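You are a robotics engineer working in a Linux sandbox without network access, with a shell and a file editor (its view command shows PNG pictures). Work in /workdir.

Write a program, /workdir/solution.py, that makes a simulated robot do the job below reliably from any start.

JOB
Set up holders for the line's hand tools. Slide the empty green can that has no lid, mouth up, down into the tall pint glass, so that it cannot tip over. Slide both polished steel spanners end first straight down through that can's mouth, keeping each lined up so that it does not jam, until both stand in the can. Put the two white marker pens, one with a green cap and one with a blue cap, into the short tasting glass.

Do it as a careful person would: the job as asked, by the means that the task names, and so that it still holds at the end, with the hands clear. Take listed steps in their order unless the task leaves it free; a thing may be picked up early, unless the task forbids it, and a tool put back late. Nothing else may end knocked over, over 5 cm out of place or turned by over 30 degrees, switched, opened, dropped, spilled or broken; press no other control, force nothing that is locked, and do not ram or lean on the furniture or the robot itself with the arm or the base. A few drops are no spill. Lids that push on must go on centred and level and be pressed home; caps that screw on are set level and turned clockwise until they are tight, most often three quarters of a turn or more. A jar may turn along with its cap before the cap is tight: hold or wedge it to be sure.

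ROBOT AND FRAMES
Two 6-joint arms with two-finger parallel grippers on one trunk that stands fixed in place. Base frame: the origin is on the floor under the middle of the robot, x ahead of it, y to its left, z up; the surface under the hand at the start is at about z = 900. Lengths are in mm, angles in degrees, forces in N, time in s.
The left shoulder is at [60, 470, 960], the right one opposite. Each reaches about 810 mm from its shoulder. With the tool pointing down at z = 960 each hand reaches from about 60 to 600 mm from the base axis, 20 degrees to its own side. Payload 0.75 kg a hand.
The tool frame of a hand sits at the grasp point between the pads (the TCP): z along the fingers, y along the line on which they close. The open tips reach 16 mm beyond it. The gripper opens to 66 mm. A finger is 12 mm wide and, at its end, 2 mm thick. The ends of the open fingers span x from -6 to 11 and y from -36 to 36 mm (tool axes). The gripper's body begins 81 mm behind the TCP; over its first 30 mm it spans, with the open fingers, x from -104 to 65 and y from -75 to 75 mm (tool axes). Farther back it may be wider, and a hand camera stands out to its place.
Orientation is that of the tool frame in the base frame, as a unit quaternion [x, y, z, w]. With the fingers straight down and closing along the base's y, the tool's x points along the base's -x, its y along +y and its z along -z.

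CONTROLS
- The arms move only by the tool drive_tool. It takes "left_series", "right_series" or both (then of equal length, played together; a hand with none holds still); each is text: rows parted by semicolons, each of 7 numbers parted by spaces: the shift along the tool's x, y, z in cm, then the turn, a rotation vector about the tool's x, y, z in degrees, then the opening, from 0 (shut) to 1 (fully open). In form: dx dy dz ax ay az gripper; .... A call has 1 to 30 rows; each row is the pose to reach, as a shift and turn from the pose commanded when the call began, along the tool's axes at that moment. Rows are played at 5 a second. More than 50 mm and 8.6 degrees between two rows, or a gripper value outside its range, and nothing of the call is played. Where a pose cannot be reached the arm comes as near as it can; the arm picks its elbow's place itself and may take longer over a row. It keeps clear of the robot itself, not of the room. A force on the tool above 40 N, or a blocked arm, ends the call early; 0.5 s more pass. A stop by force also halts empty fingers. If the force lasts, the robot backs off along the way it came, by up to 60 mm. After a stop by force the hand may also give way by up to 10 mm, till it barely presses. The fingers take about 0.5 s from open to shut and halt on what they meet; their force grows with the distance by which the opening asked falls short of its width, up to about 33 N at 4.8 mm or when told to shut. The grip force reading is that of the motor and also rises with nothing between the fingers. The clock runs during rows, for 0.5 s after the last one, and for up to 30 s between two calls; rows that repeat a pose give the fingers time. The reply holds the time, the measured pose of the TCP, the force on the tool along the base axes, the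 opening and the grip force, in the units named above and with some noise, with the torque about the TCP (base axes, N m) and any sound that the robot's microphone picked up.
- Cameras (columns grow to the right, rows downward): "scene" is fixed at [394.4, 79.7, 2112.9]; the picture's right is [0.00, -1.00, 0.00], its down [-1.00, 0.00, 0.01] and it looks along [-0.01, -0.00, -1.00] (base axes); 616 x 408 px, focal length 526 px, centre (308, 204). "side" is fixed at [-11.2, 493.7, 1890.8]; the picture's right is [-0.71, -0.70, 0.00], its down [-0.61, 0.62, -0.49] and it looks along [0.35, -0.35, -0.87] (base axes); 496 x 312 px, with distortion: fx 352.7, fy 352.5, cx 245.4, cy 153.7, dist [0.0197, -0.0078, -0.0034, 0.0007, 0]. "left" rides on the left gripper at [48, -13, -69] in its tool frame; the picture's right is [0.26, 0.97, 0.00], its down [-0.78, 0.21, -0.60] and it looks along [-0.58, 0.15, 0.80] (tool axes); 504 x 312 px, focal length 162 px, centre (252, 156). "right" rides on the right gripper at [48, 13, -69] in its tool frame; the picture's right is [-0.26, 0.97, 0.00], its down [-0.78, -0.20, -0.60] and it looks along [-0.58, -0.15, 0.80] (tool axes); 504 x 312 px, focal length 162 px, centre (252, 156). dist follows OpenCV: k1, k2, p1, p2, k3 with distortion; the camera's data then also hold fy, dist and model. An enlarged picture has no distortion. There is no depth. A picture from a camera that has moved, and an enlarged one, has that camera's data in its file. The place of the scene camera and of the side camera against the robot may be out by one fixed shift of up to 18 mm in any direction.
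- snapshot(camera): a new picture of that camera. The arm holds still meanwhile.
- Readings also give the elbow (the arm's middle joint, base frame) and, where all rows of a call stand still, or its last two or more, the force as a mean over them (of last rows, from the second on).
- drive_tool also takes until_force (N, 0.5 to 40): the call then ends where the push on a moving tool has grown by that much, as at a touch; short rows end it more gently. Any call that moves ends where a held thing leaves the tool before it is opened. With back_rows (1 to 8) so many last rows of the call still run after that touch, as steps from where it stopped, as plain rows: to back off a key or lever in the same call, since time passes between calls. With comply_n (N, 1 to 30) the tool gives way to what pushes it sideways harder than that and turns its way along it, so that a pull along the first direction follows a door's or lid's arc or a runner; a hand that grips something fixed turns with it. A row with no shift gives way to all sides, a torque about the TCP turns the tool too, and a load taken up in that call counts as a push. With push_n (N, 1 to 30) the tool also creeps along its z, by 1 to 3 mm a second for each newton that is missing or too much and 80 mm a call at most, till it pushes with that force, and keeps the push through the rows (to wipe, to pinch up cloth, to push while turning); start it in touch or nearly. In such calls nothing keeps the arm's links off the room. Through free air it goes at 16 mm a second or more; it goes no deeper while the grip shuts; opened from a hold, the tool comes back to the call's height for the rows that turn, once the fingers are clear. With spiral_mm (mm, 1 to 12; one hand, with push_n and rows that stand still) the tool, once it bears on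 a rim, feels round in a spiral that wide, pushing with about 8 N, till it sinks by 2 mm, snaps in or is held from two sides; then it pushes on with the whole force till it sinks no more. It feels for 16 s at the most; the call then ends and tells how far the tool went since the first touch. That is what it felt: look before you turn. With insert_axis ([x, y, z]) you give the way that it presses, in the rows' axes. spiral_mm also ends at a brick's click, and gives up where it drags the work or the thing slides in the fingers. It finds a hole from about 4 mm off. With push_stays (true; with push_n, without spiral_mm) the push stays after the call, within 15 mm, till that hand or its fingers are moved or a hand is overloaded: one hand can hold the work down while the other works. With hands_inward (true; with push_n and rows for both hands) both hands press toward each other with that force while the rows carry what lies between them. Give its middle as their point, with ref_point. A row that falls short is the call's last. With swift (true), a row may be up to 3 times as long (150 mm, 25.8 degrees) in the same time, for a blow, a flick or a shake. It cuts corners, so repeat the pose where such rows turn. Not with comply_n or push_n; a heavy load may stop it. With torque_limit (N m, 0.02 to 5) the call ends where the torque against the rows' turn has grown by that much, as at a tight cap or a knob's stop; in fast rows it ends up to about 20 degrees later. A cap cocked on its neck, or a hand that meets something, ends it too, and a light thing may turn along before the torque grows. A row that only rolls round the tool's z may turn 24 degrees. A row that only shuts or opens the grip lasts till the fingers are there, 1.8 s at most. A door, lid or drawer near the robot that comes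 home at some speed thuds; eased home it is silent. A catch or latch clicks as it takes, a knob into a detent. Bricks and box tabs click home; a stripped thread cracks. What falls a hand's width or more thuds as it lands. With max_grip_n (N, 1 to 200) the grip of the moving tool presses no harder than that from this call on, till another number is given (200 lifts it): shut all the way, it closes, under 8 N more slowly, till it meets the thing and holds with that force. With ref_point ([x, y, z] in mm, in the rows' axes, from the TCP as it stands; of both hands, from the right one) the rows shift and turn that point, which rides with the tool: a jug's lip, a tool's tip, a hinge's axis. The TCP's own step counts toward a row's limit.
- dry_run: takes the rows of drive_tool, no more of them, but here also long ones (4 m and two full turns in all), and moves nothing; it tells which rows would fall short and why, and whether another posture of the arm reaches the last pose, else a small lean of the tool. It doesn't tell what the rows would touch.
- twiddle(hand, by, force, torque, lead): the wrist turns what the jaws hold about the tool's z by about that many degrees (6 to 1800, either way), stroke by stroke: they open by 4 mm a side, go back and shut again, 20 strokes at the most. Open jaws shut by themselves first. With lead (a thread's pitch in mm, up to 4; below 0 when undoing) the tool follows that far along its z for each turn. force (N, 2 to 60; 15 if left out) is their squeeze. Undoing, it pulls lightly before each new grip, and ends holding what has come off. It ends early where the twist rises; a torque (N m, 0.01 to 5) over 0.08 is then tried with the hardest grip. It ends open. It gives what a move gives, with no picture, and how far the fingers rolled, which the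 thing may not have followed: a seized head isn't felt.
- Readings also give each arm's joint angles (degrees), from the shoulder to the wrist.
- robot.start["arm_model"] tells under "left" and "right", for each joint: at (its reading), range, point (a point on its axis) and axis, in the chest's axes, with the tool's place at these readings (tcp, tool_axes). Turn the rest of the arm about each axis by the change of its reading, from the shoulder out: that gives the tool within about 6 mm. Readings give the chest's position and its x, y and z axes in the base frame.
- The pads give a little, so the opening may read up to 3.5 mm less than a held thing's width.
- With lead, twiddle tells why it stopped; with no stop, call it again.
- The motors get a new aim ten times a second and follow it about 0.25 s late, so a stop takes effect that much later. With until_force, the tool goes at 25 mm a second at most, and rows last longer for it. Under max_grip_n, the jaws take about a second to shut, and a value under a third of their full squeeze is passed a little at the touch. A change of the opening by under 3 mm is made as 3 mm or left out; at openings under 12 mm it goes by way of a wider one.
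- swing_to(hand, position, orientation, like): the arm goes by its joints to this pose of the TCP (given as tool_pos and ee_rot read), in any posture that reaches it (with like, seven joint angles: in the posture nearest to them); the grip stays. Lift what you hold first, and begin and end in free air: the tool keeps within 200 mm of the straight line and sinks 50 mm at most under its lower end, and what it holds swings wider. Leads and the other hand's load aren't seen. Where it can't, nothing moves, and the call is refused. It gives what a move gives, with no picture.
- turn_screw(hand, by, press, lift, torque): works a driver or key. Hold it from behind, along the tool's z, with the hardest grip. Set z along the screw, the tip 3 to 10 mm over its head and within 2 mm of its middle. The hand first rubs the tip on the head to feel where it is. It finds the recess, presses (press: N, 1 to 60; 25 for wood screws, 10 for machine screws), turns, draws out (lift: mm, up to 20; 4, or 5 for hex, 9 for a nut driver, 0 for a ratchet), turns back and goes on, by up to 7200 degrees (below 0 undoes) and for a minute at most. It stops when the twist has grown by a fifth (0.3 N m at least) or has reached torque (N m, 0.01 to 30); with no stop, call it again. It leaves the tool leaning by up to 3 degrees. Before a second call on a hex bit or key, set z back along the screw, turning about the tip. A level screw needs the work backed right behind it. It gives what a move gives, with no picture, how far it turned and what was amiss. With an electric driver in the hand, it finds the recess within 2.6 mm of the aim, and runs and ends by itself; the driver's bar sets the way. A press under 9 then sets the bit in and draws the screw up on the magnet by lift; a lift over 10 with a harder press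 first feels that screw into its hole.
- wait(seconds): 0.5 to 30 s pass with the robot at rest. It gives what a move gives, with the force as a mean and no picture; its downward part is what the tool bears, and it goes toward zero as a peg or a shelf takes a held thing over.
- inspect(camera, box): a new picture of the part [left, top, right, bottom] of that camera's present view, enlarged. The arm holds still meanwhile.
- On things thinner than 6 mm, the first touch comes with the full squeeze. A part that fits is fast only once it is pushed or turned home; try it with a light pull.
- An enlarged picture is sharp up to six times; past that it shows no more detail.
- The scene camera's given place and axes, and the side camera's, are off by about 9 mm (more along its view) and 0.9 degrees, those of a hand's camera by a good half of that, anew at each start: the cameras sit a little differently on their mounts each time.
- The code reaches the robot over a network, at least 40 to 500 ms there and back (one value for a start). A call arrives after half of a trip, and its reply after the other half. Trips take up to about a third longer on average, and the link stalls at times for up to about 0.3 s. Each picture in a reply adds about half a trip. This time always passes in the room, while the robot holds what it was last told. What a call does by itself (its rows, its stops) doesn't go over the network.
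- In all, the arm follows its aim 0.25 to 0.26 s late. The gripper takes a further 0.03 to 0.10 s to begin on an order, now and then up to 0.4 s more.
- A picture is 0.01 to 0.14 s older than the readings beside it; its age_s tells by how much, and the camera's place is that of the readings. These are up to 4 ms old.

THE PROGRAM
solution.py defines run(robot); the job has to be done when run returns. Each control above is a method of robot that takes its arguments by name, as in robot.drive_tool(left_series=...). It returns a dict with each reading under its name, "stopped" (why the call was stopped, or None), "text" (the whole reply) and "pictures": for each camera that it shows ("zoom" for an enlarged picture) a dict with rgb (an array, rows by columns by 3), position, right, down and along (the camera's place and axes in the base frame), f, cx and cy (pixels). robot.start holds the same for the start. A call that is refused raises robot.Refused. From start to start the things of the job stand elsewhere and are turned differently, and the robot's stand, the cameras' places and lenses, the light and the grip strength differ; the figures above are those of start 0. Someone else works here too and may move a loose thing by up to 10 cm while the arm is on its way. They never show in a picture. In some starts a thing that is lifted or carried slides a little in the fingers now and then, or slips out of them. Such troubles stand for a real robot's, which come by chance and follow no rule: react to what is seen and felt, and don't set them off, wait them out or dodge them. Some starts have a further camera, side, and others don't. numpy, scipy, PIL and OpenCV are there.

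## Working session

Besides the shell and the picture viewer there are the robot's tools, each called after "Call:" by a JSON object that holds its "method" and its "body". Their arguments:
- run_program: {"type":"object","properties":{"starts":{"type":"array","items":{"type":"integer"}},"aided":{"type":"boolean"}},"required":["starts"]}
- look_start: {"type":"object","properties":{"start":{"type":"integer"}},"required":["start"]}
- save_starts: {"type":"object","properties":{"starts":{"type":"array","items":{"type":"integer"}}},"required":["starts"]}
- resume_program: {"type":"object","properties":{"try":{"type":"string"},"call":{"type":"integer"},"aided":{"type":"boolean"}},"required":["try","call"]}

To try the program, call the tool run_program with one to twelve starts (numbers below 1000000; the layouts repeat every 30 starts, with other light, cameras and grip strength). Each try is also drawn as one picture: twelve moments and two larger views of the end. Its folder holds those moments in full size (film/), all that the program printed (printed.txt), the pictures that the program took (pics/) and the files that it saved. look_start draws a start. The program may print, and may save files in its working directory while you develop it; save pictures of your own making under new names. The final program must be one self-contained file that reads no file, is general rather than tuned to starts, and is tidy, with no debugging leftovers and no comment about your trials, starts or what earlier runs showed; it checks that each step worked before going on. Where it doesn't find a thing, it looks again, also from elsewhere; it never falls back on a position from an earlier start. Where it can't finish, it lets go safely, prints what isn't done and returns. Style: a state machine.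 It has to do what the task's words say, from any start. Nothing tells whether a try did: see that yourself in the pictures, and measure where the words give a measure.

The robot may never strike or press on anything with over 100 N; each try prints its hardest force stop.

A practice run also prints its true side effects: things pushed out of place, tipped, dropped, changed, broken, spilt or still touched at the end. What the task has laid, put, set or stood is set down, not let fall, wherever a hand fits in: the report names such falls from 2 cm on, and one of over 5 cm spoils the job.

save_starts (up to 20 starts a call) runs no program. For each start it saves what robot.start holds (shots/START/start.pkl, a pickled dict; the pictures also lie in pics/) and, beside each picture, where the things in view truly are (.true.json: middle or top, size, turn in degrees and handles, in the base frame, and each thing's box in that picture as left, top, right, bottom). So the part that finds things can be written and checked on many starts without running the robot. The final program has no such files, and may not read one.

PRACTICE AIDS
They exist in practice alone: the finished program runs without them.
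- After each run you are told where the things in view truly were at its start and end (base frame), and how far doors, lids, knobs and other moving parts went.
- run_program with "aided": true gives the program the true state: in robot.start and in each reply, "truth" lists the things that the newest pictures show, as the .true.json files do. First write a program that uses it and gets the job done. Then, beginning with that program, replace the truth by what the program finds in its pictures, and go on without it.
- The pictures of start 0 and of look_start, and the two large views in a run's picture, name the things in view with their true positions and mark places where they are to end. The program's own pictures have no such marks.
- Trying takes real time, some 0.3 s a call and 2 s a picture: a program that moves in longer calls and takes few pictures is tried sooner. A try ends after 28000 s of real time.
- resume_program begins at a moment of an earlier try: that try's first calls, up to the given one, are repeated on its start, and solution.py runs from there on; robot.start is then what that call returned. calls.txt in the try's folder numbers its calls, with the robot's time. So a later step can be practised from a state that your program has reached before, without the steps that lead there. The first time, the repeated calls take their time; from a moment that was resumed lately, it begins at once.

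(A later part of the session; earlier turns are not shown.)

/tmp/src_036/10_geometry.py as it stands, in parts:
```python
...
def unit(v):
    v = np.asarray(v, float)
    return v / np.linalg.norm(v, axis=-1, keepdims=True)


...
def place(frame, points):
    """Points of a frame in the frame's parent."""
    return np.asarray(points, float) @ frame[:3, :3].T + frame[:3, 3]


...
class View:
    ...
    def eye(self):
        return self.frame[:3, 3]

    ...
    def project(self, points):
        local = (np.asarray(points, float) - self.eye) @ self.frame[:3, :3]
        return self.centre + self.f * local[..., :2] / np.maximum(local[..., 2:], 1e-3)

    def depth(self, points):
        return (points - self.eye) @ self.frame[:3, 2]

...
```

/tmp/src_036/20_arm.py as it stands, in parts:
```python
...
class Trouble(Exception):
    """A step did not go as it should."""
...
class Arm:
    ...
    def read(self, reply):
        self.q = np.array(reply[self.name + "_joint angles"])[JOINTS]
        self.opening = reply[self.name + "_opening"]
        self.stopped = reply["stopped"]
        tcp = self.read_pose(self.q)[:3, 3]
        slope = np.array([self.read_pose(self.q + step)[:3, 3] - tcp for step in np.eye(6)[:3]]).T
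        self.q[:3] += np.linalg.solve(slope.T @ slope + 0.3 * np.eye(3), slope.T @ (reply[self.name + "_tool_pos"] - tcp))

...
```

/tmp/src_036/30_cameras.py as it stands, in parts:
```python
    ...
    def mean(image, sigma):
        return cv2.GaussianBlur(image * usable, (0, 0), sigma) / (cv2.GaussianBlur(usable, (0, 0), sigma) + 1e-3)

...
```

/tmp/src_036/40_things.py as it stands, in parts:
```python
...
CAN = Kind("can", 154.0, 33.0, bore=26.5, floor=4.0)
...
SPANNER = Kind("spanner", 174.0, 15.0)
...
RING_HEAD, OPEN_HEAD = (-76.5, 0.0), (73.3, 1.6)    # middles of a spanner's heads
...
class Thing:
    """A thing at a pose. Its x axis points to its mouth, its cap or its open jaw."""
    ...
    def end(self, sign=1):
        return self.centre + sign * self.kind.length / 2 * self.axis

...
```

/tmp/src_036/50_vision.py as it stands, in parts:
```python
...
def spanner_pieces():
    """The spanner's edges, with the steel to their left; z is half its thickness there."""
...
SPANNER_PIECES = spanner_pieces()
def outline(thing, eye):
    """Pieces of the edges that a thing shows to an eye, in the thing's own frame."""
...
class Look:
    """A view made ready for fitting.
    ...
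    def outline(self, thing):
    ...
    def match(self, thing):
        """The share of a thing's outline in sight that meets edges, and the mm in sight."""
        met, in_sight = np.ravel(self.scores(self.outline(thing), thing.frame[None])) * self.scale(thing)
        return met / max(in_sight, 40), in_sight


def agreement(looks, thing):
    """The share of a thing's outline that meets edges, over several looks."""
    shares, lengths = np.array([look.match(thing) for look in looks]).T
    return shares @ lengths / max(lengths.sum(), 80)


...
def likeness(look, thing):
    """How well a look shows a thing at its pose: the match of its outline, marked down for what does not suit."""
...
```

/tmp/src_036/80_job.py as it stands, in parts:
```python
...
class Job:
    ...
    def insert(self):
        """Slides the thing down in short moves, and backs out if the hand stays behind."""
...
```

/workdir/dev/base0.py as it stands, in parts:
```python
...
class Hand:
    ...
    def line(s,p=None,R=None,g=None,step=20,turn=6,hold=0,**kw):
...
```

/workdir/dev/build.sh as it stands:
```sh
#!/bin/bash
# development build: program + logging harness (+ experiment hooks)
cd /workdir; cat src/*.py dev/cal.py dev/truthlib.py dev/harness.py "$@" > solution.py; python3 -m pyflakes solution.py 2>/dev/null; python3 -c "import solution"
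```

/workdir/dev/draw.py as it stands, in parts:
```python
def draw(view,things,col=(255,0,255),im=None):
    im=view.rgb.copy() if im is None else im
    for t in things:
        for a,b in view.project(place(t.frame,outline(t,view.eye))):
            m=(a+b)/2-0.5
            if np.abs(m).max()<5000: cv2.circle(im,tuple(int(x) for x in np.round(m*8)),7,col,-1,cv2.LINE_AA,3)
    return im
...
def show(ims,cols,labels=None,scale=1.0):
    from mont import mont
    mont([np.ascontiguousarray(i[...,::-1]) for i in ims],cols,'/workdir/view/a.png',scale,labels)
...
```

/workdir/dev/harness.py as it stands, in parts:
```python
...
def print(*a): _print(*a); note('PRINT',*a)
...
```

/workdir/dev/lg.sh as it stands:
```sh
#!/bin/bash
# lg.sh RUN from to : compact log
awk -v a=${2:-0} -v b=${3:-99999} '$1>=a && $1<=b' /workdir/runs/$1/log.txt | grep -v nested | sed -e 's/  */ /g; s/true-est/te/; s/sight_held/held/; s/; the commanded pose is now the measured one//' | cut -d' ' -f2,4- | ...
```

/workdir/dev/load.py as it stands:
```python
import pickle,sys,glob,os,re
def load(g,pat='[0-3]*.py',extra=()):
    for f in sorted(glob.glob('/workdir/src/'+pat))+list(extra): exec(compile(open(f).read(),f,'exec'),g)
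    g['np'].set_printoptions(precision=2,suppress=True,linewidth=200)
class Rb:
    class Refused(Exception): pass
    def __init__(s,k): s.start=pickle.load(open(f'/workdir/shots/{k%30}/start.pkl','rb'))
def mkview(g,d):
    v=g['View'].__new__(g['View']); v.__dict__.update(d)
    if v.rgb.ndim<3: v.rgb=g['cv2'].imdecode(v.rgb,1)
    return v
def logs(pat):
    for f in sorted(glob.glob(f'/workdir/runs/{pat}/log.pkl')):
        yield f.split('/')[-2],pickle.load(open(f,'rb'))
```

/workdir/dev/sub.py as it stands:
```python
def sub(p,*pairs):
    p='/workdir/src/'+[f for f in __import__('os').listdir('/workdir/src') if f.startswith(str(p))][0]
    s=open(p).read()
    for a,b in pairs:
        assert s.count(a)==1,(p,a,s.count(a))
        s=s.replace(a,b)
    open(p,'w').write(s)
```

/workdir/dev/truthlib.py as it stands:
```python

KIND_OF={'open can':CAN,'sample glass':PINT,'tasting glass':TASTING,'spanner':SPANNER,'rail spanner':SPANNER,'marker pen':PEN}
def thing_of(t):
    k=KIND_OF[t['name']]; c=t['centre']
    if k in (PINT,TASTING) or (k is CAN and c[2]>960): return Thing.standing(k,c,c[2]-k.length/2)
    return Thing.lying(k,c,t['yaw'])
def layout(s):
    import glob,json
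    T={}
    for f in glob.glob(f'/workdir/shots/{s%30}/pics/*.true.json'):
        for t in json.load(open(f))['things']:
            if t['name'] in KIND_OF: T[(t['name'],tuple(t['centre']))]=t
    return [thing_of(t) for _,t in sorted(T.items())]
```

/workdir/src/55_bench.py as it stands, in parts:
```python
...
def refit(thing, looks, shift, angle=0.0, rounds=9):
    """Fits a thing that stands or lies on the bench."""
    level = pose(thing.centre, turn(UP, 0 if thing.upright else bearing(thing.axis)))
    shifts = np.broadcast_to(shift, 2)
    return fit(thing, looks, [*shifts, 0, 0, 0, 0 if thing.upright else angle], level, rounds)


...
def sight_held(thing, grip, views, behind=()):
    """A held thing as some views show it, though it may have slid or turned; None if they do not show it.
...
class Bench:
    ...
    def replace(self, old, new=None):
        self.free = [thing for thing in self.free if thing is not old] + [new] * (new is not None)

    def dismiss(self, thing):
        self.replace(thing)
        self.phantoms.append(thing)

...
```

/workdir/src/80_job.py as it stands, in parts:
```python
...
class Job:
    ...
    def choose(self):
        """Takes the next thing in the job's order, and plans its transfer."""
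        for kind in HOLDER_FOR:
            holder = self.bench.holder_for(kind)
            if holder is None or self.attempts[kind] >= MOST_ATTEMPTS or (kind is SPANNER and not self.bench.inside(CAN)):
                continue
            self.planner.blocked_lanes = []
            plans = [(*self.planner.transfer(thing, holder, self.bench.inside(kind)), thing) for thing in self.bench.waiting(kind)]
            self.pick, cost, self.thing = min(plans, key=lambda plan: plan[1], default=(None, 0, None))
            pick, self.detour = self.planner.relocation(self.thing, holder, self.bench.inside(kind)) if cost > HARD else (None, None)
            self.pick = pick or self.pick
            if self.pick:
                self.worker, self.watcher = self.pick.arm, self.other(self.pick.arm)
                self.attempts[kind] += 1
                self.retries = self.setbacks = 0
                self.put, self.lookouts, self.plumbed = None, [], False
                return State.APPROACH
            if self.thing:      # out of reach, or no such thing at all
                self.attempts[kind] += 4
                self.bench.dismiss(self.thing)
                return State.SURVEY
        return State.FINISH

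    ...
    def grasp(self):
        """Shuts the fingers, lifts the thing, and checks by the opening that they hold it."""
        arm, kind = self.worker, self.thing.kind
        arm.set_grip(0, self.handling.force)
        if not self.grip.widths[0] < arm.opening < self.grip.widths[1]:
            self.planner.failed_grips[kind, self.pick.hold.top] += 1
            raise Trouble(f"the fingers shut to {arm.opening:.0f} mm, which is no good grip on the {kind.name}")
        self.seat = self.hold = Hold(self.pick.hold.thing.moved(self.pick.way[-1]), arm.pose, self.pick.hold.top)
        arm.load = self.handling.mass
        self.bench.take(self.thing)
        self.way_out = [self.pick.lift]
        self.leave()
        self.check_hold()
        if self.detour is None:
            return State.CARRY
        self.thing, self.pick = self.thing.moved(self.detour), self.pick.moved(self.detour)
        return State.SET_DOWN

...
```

View /workdir/view/a.png

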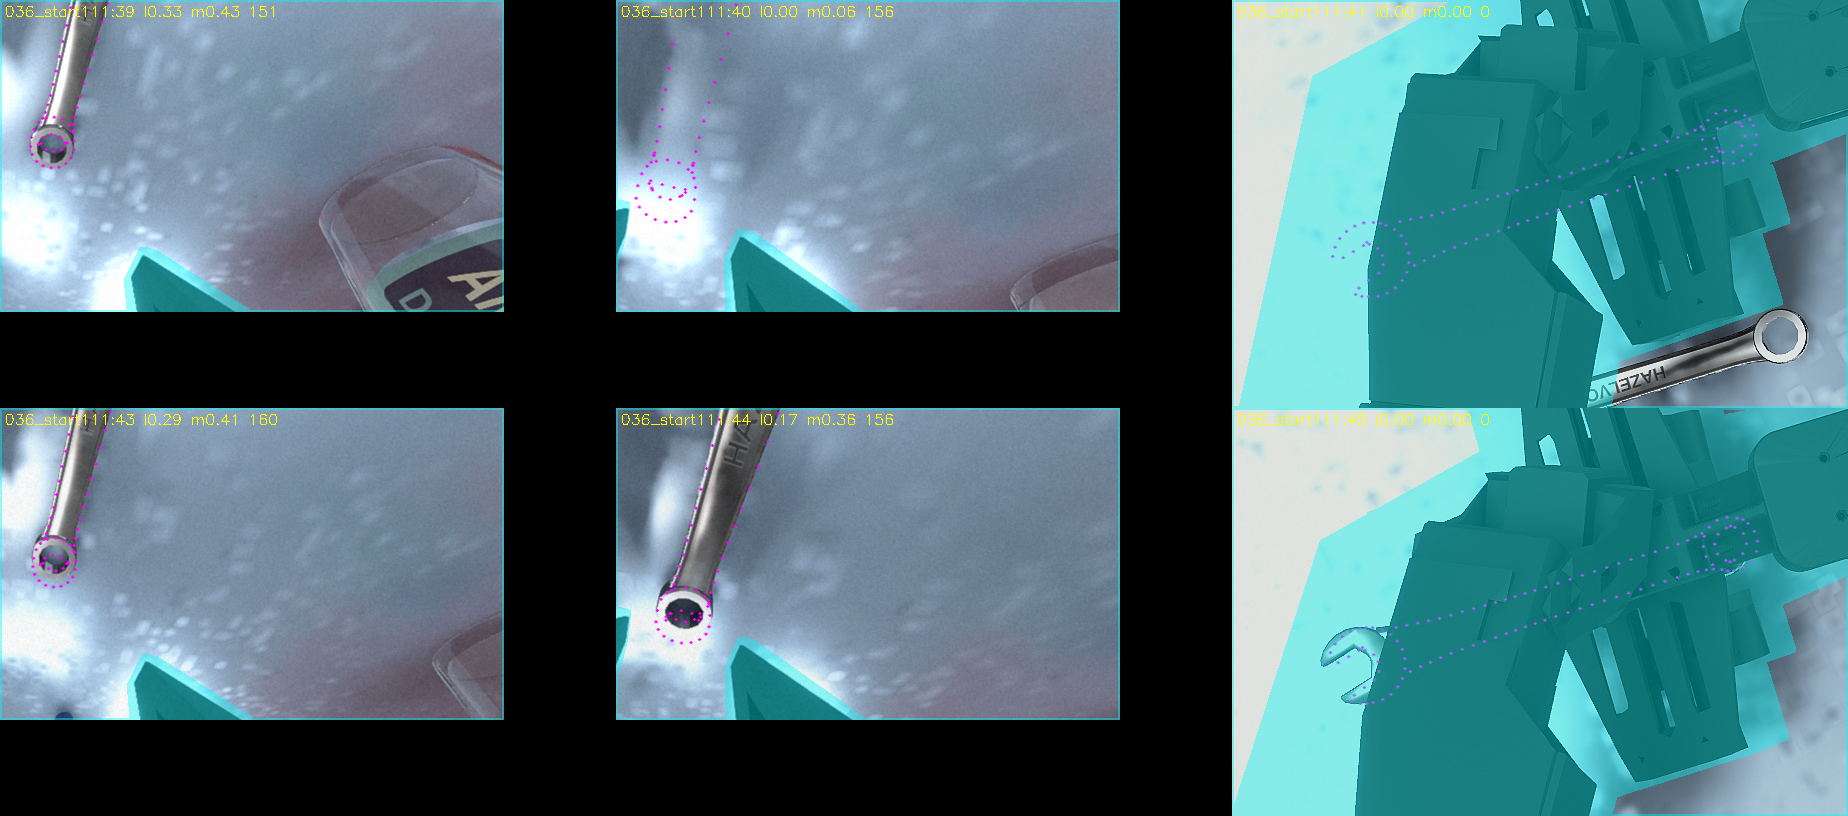

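```bash
cd /workdir && cat dev/draw.py; cat > /tmp/ring.py <<'E'
import sys; sys.path.insert(0,'/workdir/dev')
from load import *
load(globals(),pat='[0-6]*.py',extra=['/workdir/dev/truthlib.py','/workdir/dev/draw.py'])
ims=[];labs=[]
for a in sys.argv[1:]:
    r,i=a.split(':'); i=int(i)
    (n,d),=logs(r); s=d['shots'][i]; v=mkview(globals(),s['view'])
    k=[k for k,c in enumerate(d['calls']) if i in c['ids']][0]
    while d['calls'][k-1]['state']=='APPROACH': k-=1
    t=Thing(SPANNER,d['calls'][k]['thing'][1])
    head=min([t.end(-0.88),t.end(0.85)],key=lambda p:v.project(p)[1]*-1)
    p=v.project(head); R=28*v.f/v.depth(head); Z=360/(2*R)
    M=np.array([[Z,0,180-Z*(p[0]-0.5)],[0,Z,180-Z*(p[1]-0.5)]]); im=cv2.warpAffine(v.rgb,M,(360,360),flags=cv2.INTER_CUBIC)
    for e in place(t.frame,outline(t,v.eye)):
        q=(v.project(e)-p)*Z+180; cv2.line(im,tuple(q[0].astype(int).tolist()),tuple(q[1].astype(int).tolist()),(255,0,255),1)
    ims.append(im); labs.append(f"{a} el{np.degrees(np.arcsin(unit(v.eye-head)[2])):.0f}")
show(ims,4,labs,1.0)
E
python3 /tmp/ring.py 036_start111:43 036_start111:44 036_start111:20 036_start111:21 034_start64:53 034_start77:40 034_start88:44 031_start47:40
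```

```text
def draw(view,things,col=(255,0,255),im=None):
    im=view.rgb.copy() if im is None else im
    for t in things:
        for a,b in view.project(place(t.frame,outline(t,view.eye))):
            m=(a+b)/2-0.5
            if np.abs(m).max()<5000: cv2.circle(im,tuple(int(x) for x in np.round(m*8)),7,col,-1,cv2.LINE_AA,3)
    return im
def crop(view,im,things,pad=12,size=None):
    p=np.vstack([view.project(place(t.frame,outline(t,view.eye))).reshape(-1,2) for t in things])
    lo=np.clip(p.min(0)-pad,0,view.size-2).astype(int); hi=np.clip(p.max(0)+pad,lo+2,view.size).astype(int)
    im=im[lo[1]:hi[1],lo[0]:hi[0]]
    if size: s=min(size[0]/im.shape[1],size[1]/im.shape[0]); im=cv2.resize(im,None,fx=s,fy=s,interpolation=cv2.INTER_AREA if s<1 else cv2.INTER_CUBIC)
    return im
def show(ims,cols,labels=None,scale=1.0):
    from mont import mont
    mont([np.ascontiguousarray(i[...,::-1]) for i in ims],cols,'/workdir/view/a.png',scale,labels)
def arms_at(n,d,s):
    r=Rb(int(n.split('start')[1])); arms=[Arm(r,'left'),Arm(r,'right')]
    for a,e,q in zip(arms,d['err'][1:],s['qs']):
        a.errors=e; a.q=q; a.opening=s['opening'] if a.name==s['arm'] else 66
    return arms
def tint(look,im):
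    im=im.copy(); m=look.clear<.5; im[m]=(im[m]*0.6+np.array([0,100,100])).astype(np.uint8); return im
KINDS={k.name:k for k in (CAN,PINT,TASTING,SPANNER,PEN)}
```

View /workdir/view/a.png

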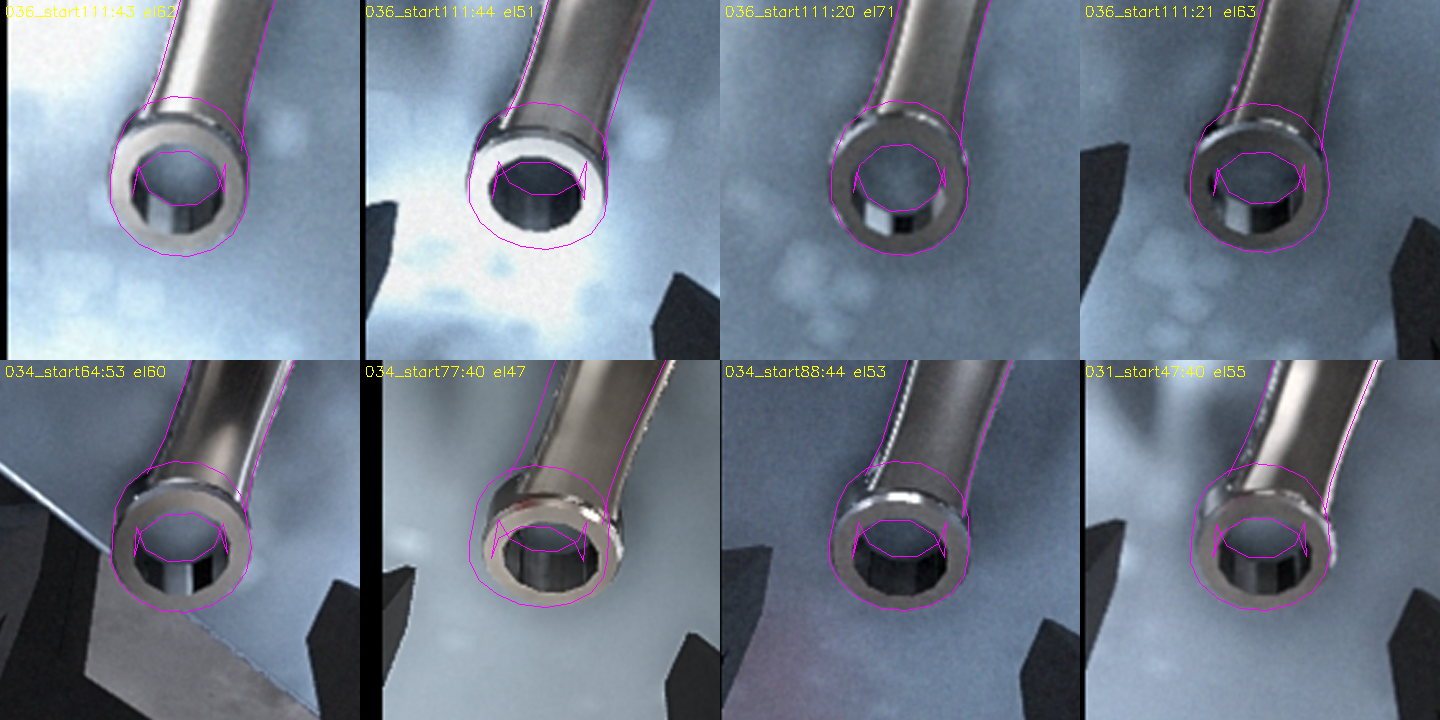

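```bash
cd /workdir && cat > dev/spanapp.py <<'E'
import sys; sys.path.insert(0,'/workdir/dev')
from load import *
load(globals(),pat='[0-6]*.py',extra=['/workdir/dev/truthlib.py'])
CACHE='/tmp/spanapp.pkl'
if len(sys.argv)>1:
  D=[]
  for pat in sys.argv[1:]:
    for n,d in logs(pat):
      G=[]
      for c in d.get('calls',[]):
        if c['name']=='sight' and c['res'] and c['state']=='SURVEY' and c['thing'][0]=='spanner':
            T=[np.array(x['centre']) for x in d['shots'][c['ids'][0]]['truth'] if 'spanner' in x['name']]
            if T: G.append(min((t-c['res'][0][1][:3,3] for t in T),key=np.linalg.norm))
      g=np.median(G,0) if G else np.zeros(3)
      for c in d.get('calls',[]):
        if c['name']=='sight' and c['state']=='APPROACH' and c['thing'][0]=='spanner':
            s=d['shots'][c['ids'][0]]
            D.append((n,c['ids'][0],s['view'],c['thing'][1],[np.array(x['centre'])-g for x in s['truth'] if 'spanner' in x['name']]))
  pickle.dump(D,open(CACHE,'wb'))
R=[]
for n,i,view,frame,T in pickle.load(open(CACHE,'rb')):
    v=mkview(globals(),dict(view)); L=Look(v); t=Thing(SPANNER,frame); u=refit(t,[L],6,3)
    if L.match(u)[1]<60: continue
    near=min([np.linalg.norm((x-u.centre)[:2]) for x in T]+[999])
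    R.append((round(float(likeness(L,u)),2),round(float(L.match(u)[0]),2),n[1:3]+':'+n.split('start')[1],i,round(float(near),1),'hand' if v.eye[2]<1800 else 'top'))
R.sort(); A=[r for r in R if r[4]<16]
print(A[:8]); print([r for r in R if r[4]>=16][-6:]); print(len(R),'likeness',np.percentile([r[0] for r in A],[5,50]),'error',np.percentile([r[4] for r in A],[50,90,98]))
E
cat > dev/heldtest.py <<'E'
import sys; sys.path.insert(0,'/workdir/dev')
from load import *
load(globals(),pat='[0-6]*.py',extra=['/workdir/dev/truthlib.py'])
R=[]
for pat in sys.argv[1:]:
  for n,d in logs(pat):
    calls=d.get('calls',[])
    for k,c in enumerate(calls):
        if c['name']=='sight_held' and c['thing'][0]=='spanner' and c['res']:
            views=[mkview(globals(),dict(d['shots'][i]['view'])) for i in c['ids']]
            can=[x for x in calls[:k] if x['name']=='sight' and x['res'] and x['thing'][0]=='can'][-1]['res'][0][1]
            r=sight_held(Thing(SPANNER,c['thing'][1]),c['arg'],views,[Thing(CAN,can)]); old=Thing(SPANNER,c['res'][0][1])
            R.append((round(float(np.linalg.norm(r.foot-old.foot)),1) if r else 99,round(float(agreement([Look(v) for v in views],r or old)),2),n,c['ids'][0]))
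R.sort(); print(len(R),np.percentile([r[0] for r in R],[50,90]),np.percentile([r[1] for r in R],[0,50]),R[-5:])
E
python3 dev/spanapp.py '031_*' '034_*' '035_*' '036_*'; time python3 dev/heldtest.py '036_*'
```

```text
[(0.16, 0.39, '36:111', 52, 3.9, 'hand'), (0.17, 0.36, '36:111', 44, 5.2, 'hand'), (0.17, 0.39, '36:111', 60, 4.0, 'hand'), (0.17, 0.39, '36:111', 64, 3.7, 'hand'), (0.17, 0.39, '36:111', 68, 5.2, 'hand'), (0.18, 0.4, '36:111', 48, 4.4, 'hand'), (0.18, 0.4, '36:111', 56, 5.2, 'hand'), (0.23, 0.3, '34:64', 53, 3.0, 'hand')]
[(0.18, 0.23, '31:41', 55, 42.3, 'top'), (0.18, 0.24, '31:41', 59, 42.6, 'top'), (0.18, 0.26, '31:41', 62, 55.3, 'hand'), (0.19, 0.24, '31:41', 71, 42.8, 'top'), (0.41, 0.51, '31:41', 20, 442.6, 'hand'), (0.43, 0.5, '31:41', 21, 442.5, 'hand')]
264 likeness [0.25 0.37] error [1.2  3.52 4.54]
87 [0. 0.] [0.31 0.48] [(0.2, 0.48, '036_start110', 47), (0.3, 0.42, '036_start102', 20), (0.3, 0.44, '036_start102', 43), (0.7, 0.58, '036_start108', 43), (0.9, 0.51, '036_start110', 24)]
real	0m37.641s
user	0m36.288s
sys	0m2.241s
```

```bash
cd /workdir && python3 - <<'E'
import sys; sys.path.insert(0,'dev')
from sub import sub
sub('50',('''        return np.concatenate([SPANNER_PIECES * np.where([False, False, True], averted[:, None, None], 1),
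                               np.stack([corners, corners * [1, 1, -1]], 1)])
''','''        silhouette = SPANNER_PIECES * np.where([False, False, True], averted[:, None, None], 1)
        creased = ON_RING & (averted * eye[2] < 0) & (0.5 < abs(unit(eye - [*RING_HEAD, 0])[2]) < 0.96)
        return np.concatenate([silhouette[~(creased & ON_NECK)], silhouette[creased] * [1, 1, -1],
                               np.stack([corners, corners * [1, 1, -1]], 1)])
'''),('''SPANNER_PIECES = spanner_pieces()
''','''SPANNER_PIECES = spanner_pieces()
ON_RING = SPANNER_PIECES[:, 0, 2] > 4       # thick enough to show a second edge when seen aslant
ON_NECK = SPANNER_PIECES[:, :, 0].mean(1) > RING_HEAD[0] + 7.5
'''))
E
python3 dev/spanapp.py; python3 dev/heldtest.py '036_*'; python3 dev/spanall.py; python3 /tmp/ring.py 036_start111:43 036_start111:44 036_start111:20 036_start111:21
```

```text
[(0.26, 0.45, '34:38', 21, 2.4, 'hand'), (0.27, 0.51, '36:107', 21, 4.5, 'hand'), (0.28, 0.28, '31:38', 58, 0.7, 'hand'), (0.28, 0.31, '31:34', 43, 2.0, 'hand'), (0.29, 0.29, '31:34', 40, 2.0, 'hand'), (0.29, 0.29, '31:38', 49, 0.6, 'hand'), (0.29, 0.29, '34:64', 53, 2.7, 'hand'), (0.29, 0.35, '31:58', 40, 1.0, 'hand')]
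[(0.18, 0.23, '31:41', 55, 42.3, 'top'), (0.18, 0.24, '31:41', 59, 42.6, 'top'), (0.18, 0.26, '31:41', 62, 55.3, 'hand'), (0.19, 0.24, '31:41', 71, 42.8, 'top'), (0.41, 0.51, '31:41', 20, 442.6, 'hand'), (0.46, 0.52, '31:41', 21, 442.1, 'hand')]
264 likeness [0.32 0.41] error [1.   2.12 3.54]
87 [0.3  1.98] [0.32 0.48] [(3.3, 0.47, '036_start103', 59), (3.3, 0.56, '036_start105', 32), (3.8, 0.46, '036_start104', 28), (4.1, 0.45, '036_start107', 83), (5.4, 0.35, '036_start107', 107)]
131 131 [(0.29, '026_start1', 0, (310, 330)), (0.29, '026_start1', 34, (310, 330)), (0.3, '026_start27', 0, (300, 200)), (0.31, '026_start19', 0, (380, 160)), (0.32, '023_start7', 0, (320, 310)), (0.33, '031_start53', 0, (280, 310)), (0.33, '031_start53', 38, (280, 310)), (0.36, '031_start29', 0, (300, 210))]
[(0.29, '024_start15', 17, (260, 220)), (0.29, '024_start15', 0, (260, 220)), (0.23, '026_start27', 0, (240, 220)), (0.22, '031_start53', 0, (630, -310)), (0.21, '031_start58', 0, (710, 20)), (0.21, '031_start53', 38, (630, -310)), (0.21, '031_start53', 38, (620, -290)), (0.21, '031_start47', 38, (350, -130)), (0.21, '031_start47', 0, (350, -130)), (0.21, '031_start41', 57, (360, -100))]
```

View /workdir/view/a.png

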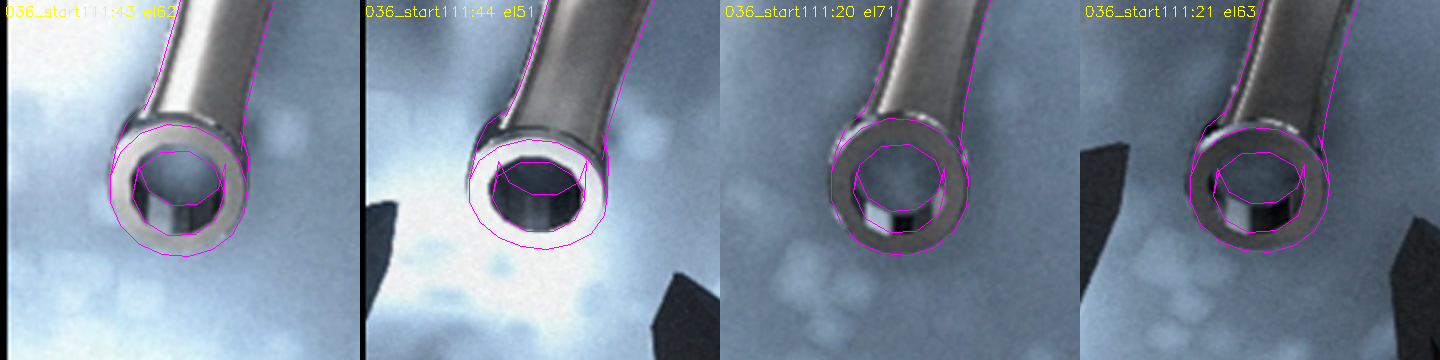

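```bash
cd /workdir && python3 - <<'E'
s=open('dev/heldtest.py').read()
s=s.replace("            R.append(","""            G=[np.array(x['centre'])-can[:3,3] for x in d['shots'][c['ids'][0]]['truth'] if x['name']=='open can']
            T=[np.array(x['centre'])-G[0] for x in d['shots'][c['ids'][0]]['truth'] if 'spanner' in x['name']] if G else []
            e=[min([np.linalg.norm(t-u.centre) for t in T]+[99]) for u in (old,r or old)]
            if e[0]<20: E.append(e)
            R.append(""").replace("R=[]","R=[];E=[]")
s+="print('old,new error',np.percentile(E,[50,90,100],axis=0).T)\n"
open('dev/heldtest.py','w').write(s)
import sys; sys.path.insert(0,'dev')
from sub import sub
sub('80',('''                self.bench.dismiss(self.thing)
                raise Trouble(f"the {kind.name} is no longer where it was")
''','''                self.planner.failed_grips[kind, self.pick.hold.top] += 1
                self.bench.dismiss(self.thing)
                raise Trouble(f"the {kind.name} is no longer where it was")
'''))
E
python3 dev/heldtest.py '036_*' '035_*'; dev/lg.sh 036_start107 215 420 | cut -c1-140 | grep -v " sight " | head -70
```

```text
163 [0.3  1.78] [0.32 0.49] [(3.8, 0.46, '036_start104', 28), (4.1, 0.45, '036_start107', 83), (4.9, 0.41, '035_start95', 32), (5.4, 0.35, '036_start107', 107), (5.7, 0.4, '035_start101', 62)]
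old,new error [[1.95 3.95 6.91]
 [2.02 3.84 6.75]]
217 held [40, 41, 42, 43] spa m[0.73, 0.6, 0.1, 0.29] d[-6.4 -4.9 -7.3] a8 te [-0.7 0.4 0.9] tilt 95
217 off [array([1., 1., 0.]), array([ 1., 1., -24.])] cost 2.9 drop 6
223 held [44, 45, 46, 47] spa m[0.68, 0.58, -0.0, 0.18] d[-4.2 -1. -7.4] a8 te [-3.6 -3.2 0.5] tilt 94
223 off [array([-1., -5., 24.]), array([-1., -5., -0.])] cost 2.8 drop 6
229 held [48, 49, 50, 51] spa m[0.66, 0.57, 0.07, 0.33] d[-6.4 -5.6 -7.8] a10 te [-1. 1.4 1.1] tilt 94
229 off [array([ 0., 9., 24.]), array([0., 9., 0.])] cost 2.8 drop 6
237 held [52, 53, 54, 55] spa m[0.68, 0.6, 0.1, 0.32] d[-6.5 -5.5 -7.2] a10 te [-1.2 1.4 0.5] tilt 94
237 off [array([ 0., -1., 23.]), array([ 0., -0., -1.])] cost 3.0 drop 8
237 ALIGN yaw -14 lane [0. 0. 0.] drop 8 cost 3.0 wrist 18 look 73
254 INSERT lags [-2, -2, -3, -3, -5, -4, -3, -5, -6, -6, -2, -5, -4, -4, -4, -5, -4] op 28.6 miss [ 1.2 -0.9 -4.5]
257 RELEASE 
261 glints_in 544
261 VERIFY 
272 search 58 [('tas', 0.77), ('pen', 0.63), ('pen', 0.58), ('spa', 0.43), ('pin', 0.6), ('can', 0.44)] missing []
272 SURVEY 
272 PEER 
272 CHOOSE spanner left top -1 pitch 74 cost 0.4 down 16
284 APPROACH miss [ 0.2 0. -0.1] op 39.5 F [-2.5, 0.9, -7.8]
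286 GRASP miss [-0.6 -0.3 -3.8] op 17.9 F [-2.6, 1.6, -7.0]
294 CARRY yaw -38 lane [ 0.9 -5.9 0. ] drop 20 cost 46.6 wrist 34 look 68
298 held [63, 64, 65, 66] spa m[0.59, 0.33, 0.27, 0.53] d[-2.1 -0.1 -1.1] a2 te [-2.4 0.8 -0.4] tilt 101
298 off [array([ 5., 2., -12.]), array([ 6., 3., -48.])] cost 45.5 drop 20
308 held [67, 68, 69, 70] spa m[0.65, 0.35, 0.25, 0.51] d[-2.1 0.6 -0.7] a2 te [-2.4 0.1 0.3] tilt 102
308 off [array([ 1., 2., -4.]), array([ 2., 3., -41.])] cost 58.7 drop 22
308 PRINT spanner: it takes another way in
309 ALIGN yaw -38 lane [ 0.9 -5.9 0. ] drop 20 cost 45.5 wrist 29 look 68
316 CARRY yaw -26 lane [ 3.6 -4.8 0. ] drop 22 cost 57.9 wrist 24 look 71
320 held [73, 74, 75, 76] spa m[0.0, 0.38, 0.27, 0.48] d[-1.9 -0.2 -0.6] a2 te [-2.6 -0.1 -0. ] tilt 104
320 off [array([ 2., 0., -14.]), array([ 3., 1., -51.])] cost 57.9 drop 22
328 held [77, 78, 79, 80] spa m[0.0, 0.4, 0.23, 0.47] d[-2.4 -0.2 0.8] a2 te [-2.7 0.2 -2.1] tilt 103
328 off [array([ 0., 1., -3.]), array([ 2., 2., -39.])] cost 73.3 drop 24
328 PRINT spanner: it takes another way in
329 ALIGN yaw -26 lane [ 3.6 -4.8 0. ] drop 22 cost 57.9 wrist 24 look 71
337 CARRY yaw -26 lane [ 3.6 -4.8 0. ] drop 24 cost 73.3 wrist 23 look 86
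341 held [83, 84, 85, 86] spa m[0.0, 0.56, 0.28, 0.5] d[-2.1 -0.3 -4.4] a2 te [-2.8 -0.1 3.3] tilt 104
341 off [array([ 2., -1., -9.]), array([ 3., -0., -45.])] cost 33.8 drop 18
351 held [87, 88, 89, 90] spa m[0.0, 0.58, 0.15, 0.52] d[-2.8 0. -0.6] a2 te [-2.2 -0.4 -0.9] tilt 103
351 off [array([ 0., -2., -5.]), array([ 1., -1., -41.])] cost 58.1 drop 22
356 held [91, 92, 93, 94] spa m[0.3, 0.56, 0.14, 0.51] d[-5.4 0.9 -2.4] a5 te [-2.4 -0.1 1.2] tilt 97
356 PRINT spanner: it takes another way in
357 ALIGN yaw -26 lane [ 3.6 -4.8 0. ] drop 22 cost 58.1 wrist 24 look 86
365 CARRY yaw -38 lane [ 0.9 -5.9 0. ] drop 20 cost 44.6 wrist 25 look 53
369 held [97, 98, 99, 100] spa m[0.0, 0.43, 0.27, 0.49] d[-4.5 1.8 -1.6] a5 te [-2.2 0.4 -1.1] tilt 103
369 off [array([ 2., -0., -16.]), array([ 3., 1., -53.])] cost 57.5 drop 22
369 PRINT spanner: it takes another way in
369 ALIGN yaw -38 lane [ 0.9 -5.9 0. ] drop 20 cost 44.6 wrist 25 look 53
376 CARRY yaw -38 lane [ 2.8 -5.3 0. ] drop 22 cost 57.7 wrist 24 look 67
380 held [103, 104, 105, 106] spa m[0.0, 0.37, 0.18, 0.46] d[-4. 1.4 -1.6] a5 te [-3. 0.7 -0.6] tilt 103
380 off [array([ 0., 2., -13.]), array([ 1., 3., -49.])] cost 57.8 drop 22
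388 held [107, 108, 109, 110] spa m[0.0, 0.34, 0.17, 0.44] d[-4.6 1. -2.2] a5 te [-2.1 1.7 -0.2] tilt 102
388 off [array([0., 2., 0.]), array([ 1., 3., -36.])] cost 57.8 drop 22
395 held [111, 112, 113, 114] spa m[0.14, 0.32, 0.18, 0.51] d[-3.9 1.7 -2. ] a5 te [-3.4 0.5 -0.5] tilt 100
395 off [array([-1., -3., 37.]), array([ 0., -2., -0.])] cost 57.7 drop 22
395 ALIGN yaw -38 lane [ 2.8 -5.3 0. ] drop 22 cost 57.7 wrist 22 look 67
411 INSERT lags [1, 4, 2, 1, 2, -2, -2, 1, -8, -8, -3, 1, 4, 1, 1, -1] op 17.9 miss [ 0.4 -1. -1.3]
414 RELEASE 
418 VERIFY 
```

```bash
cd /workdir && python3 - <<'E'
import sys; sys.path.insert(0,'dev')
from sub import sub
sub('80',("put.cost > planned.cost + 8:","put.cost > 1.6 * planned.cost + 7:"))
E
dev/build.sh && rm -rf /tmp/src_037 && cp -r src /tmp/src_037
```

```text
(no output)
```

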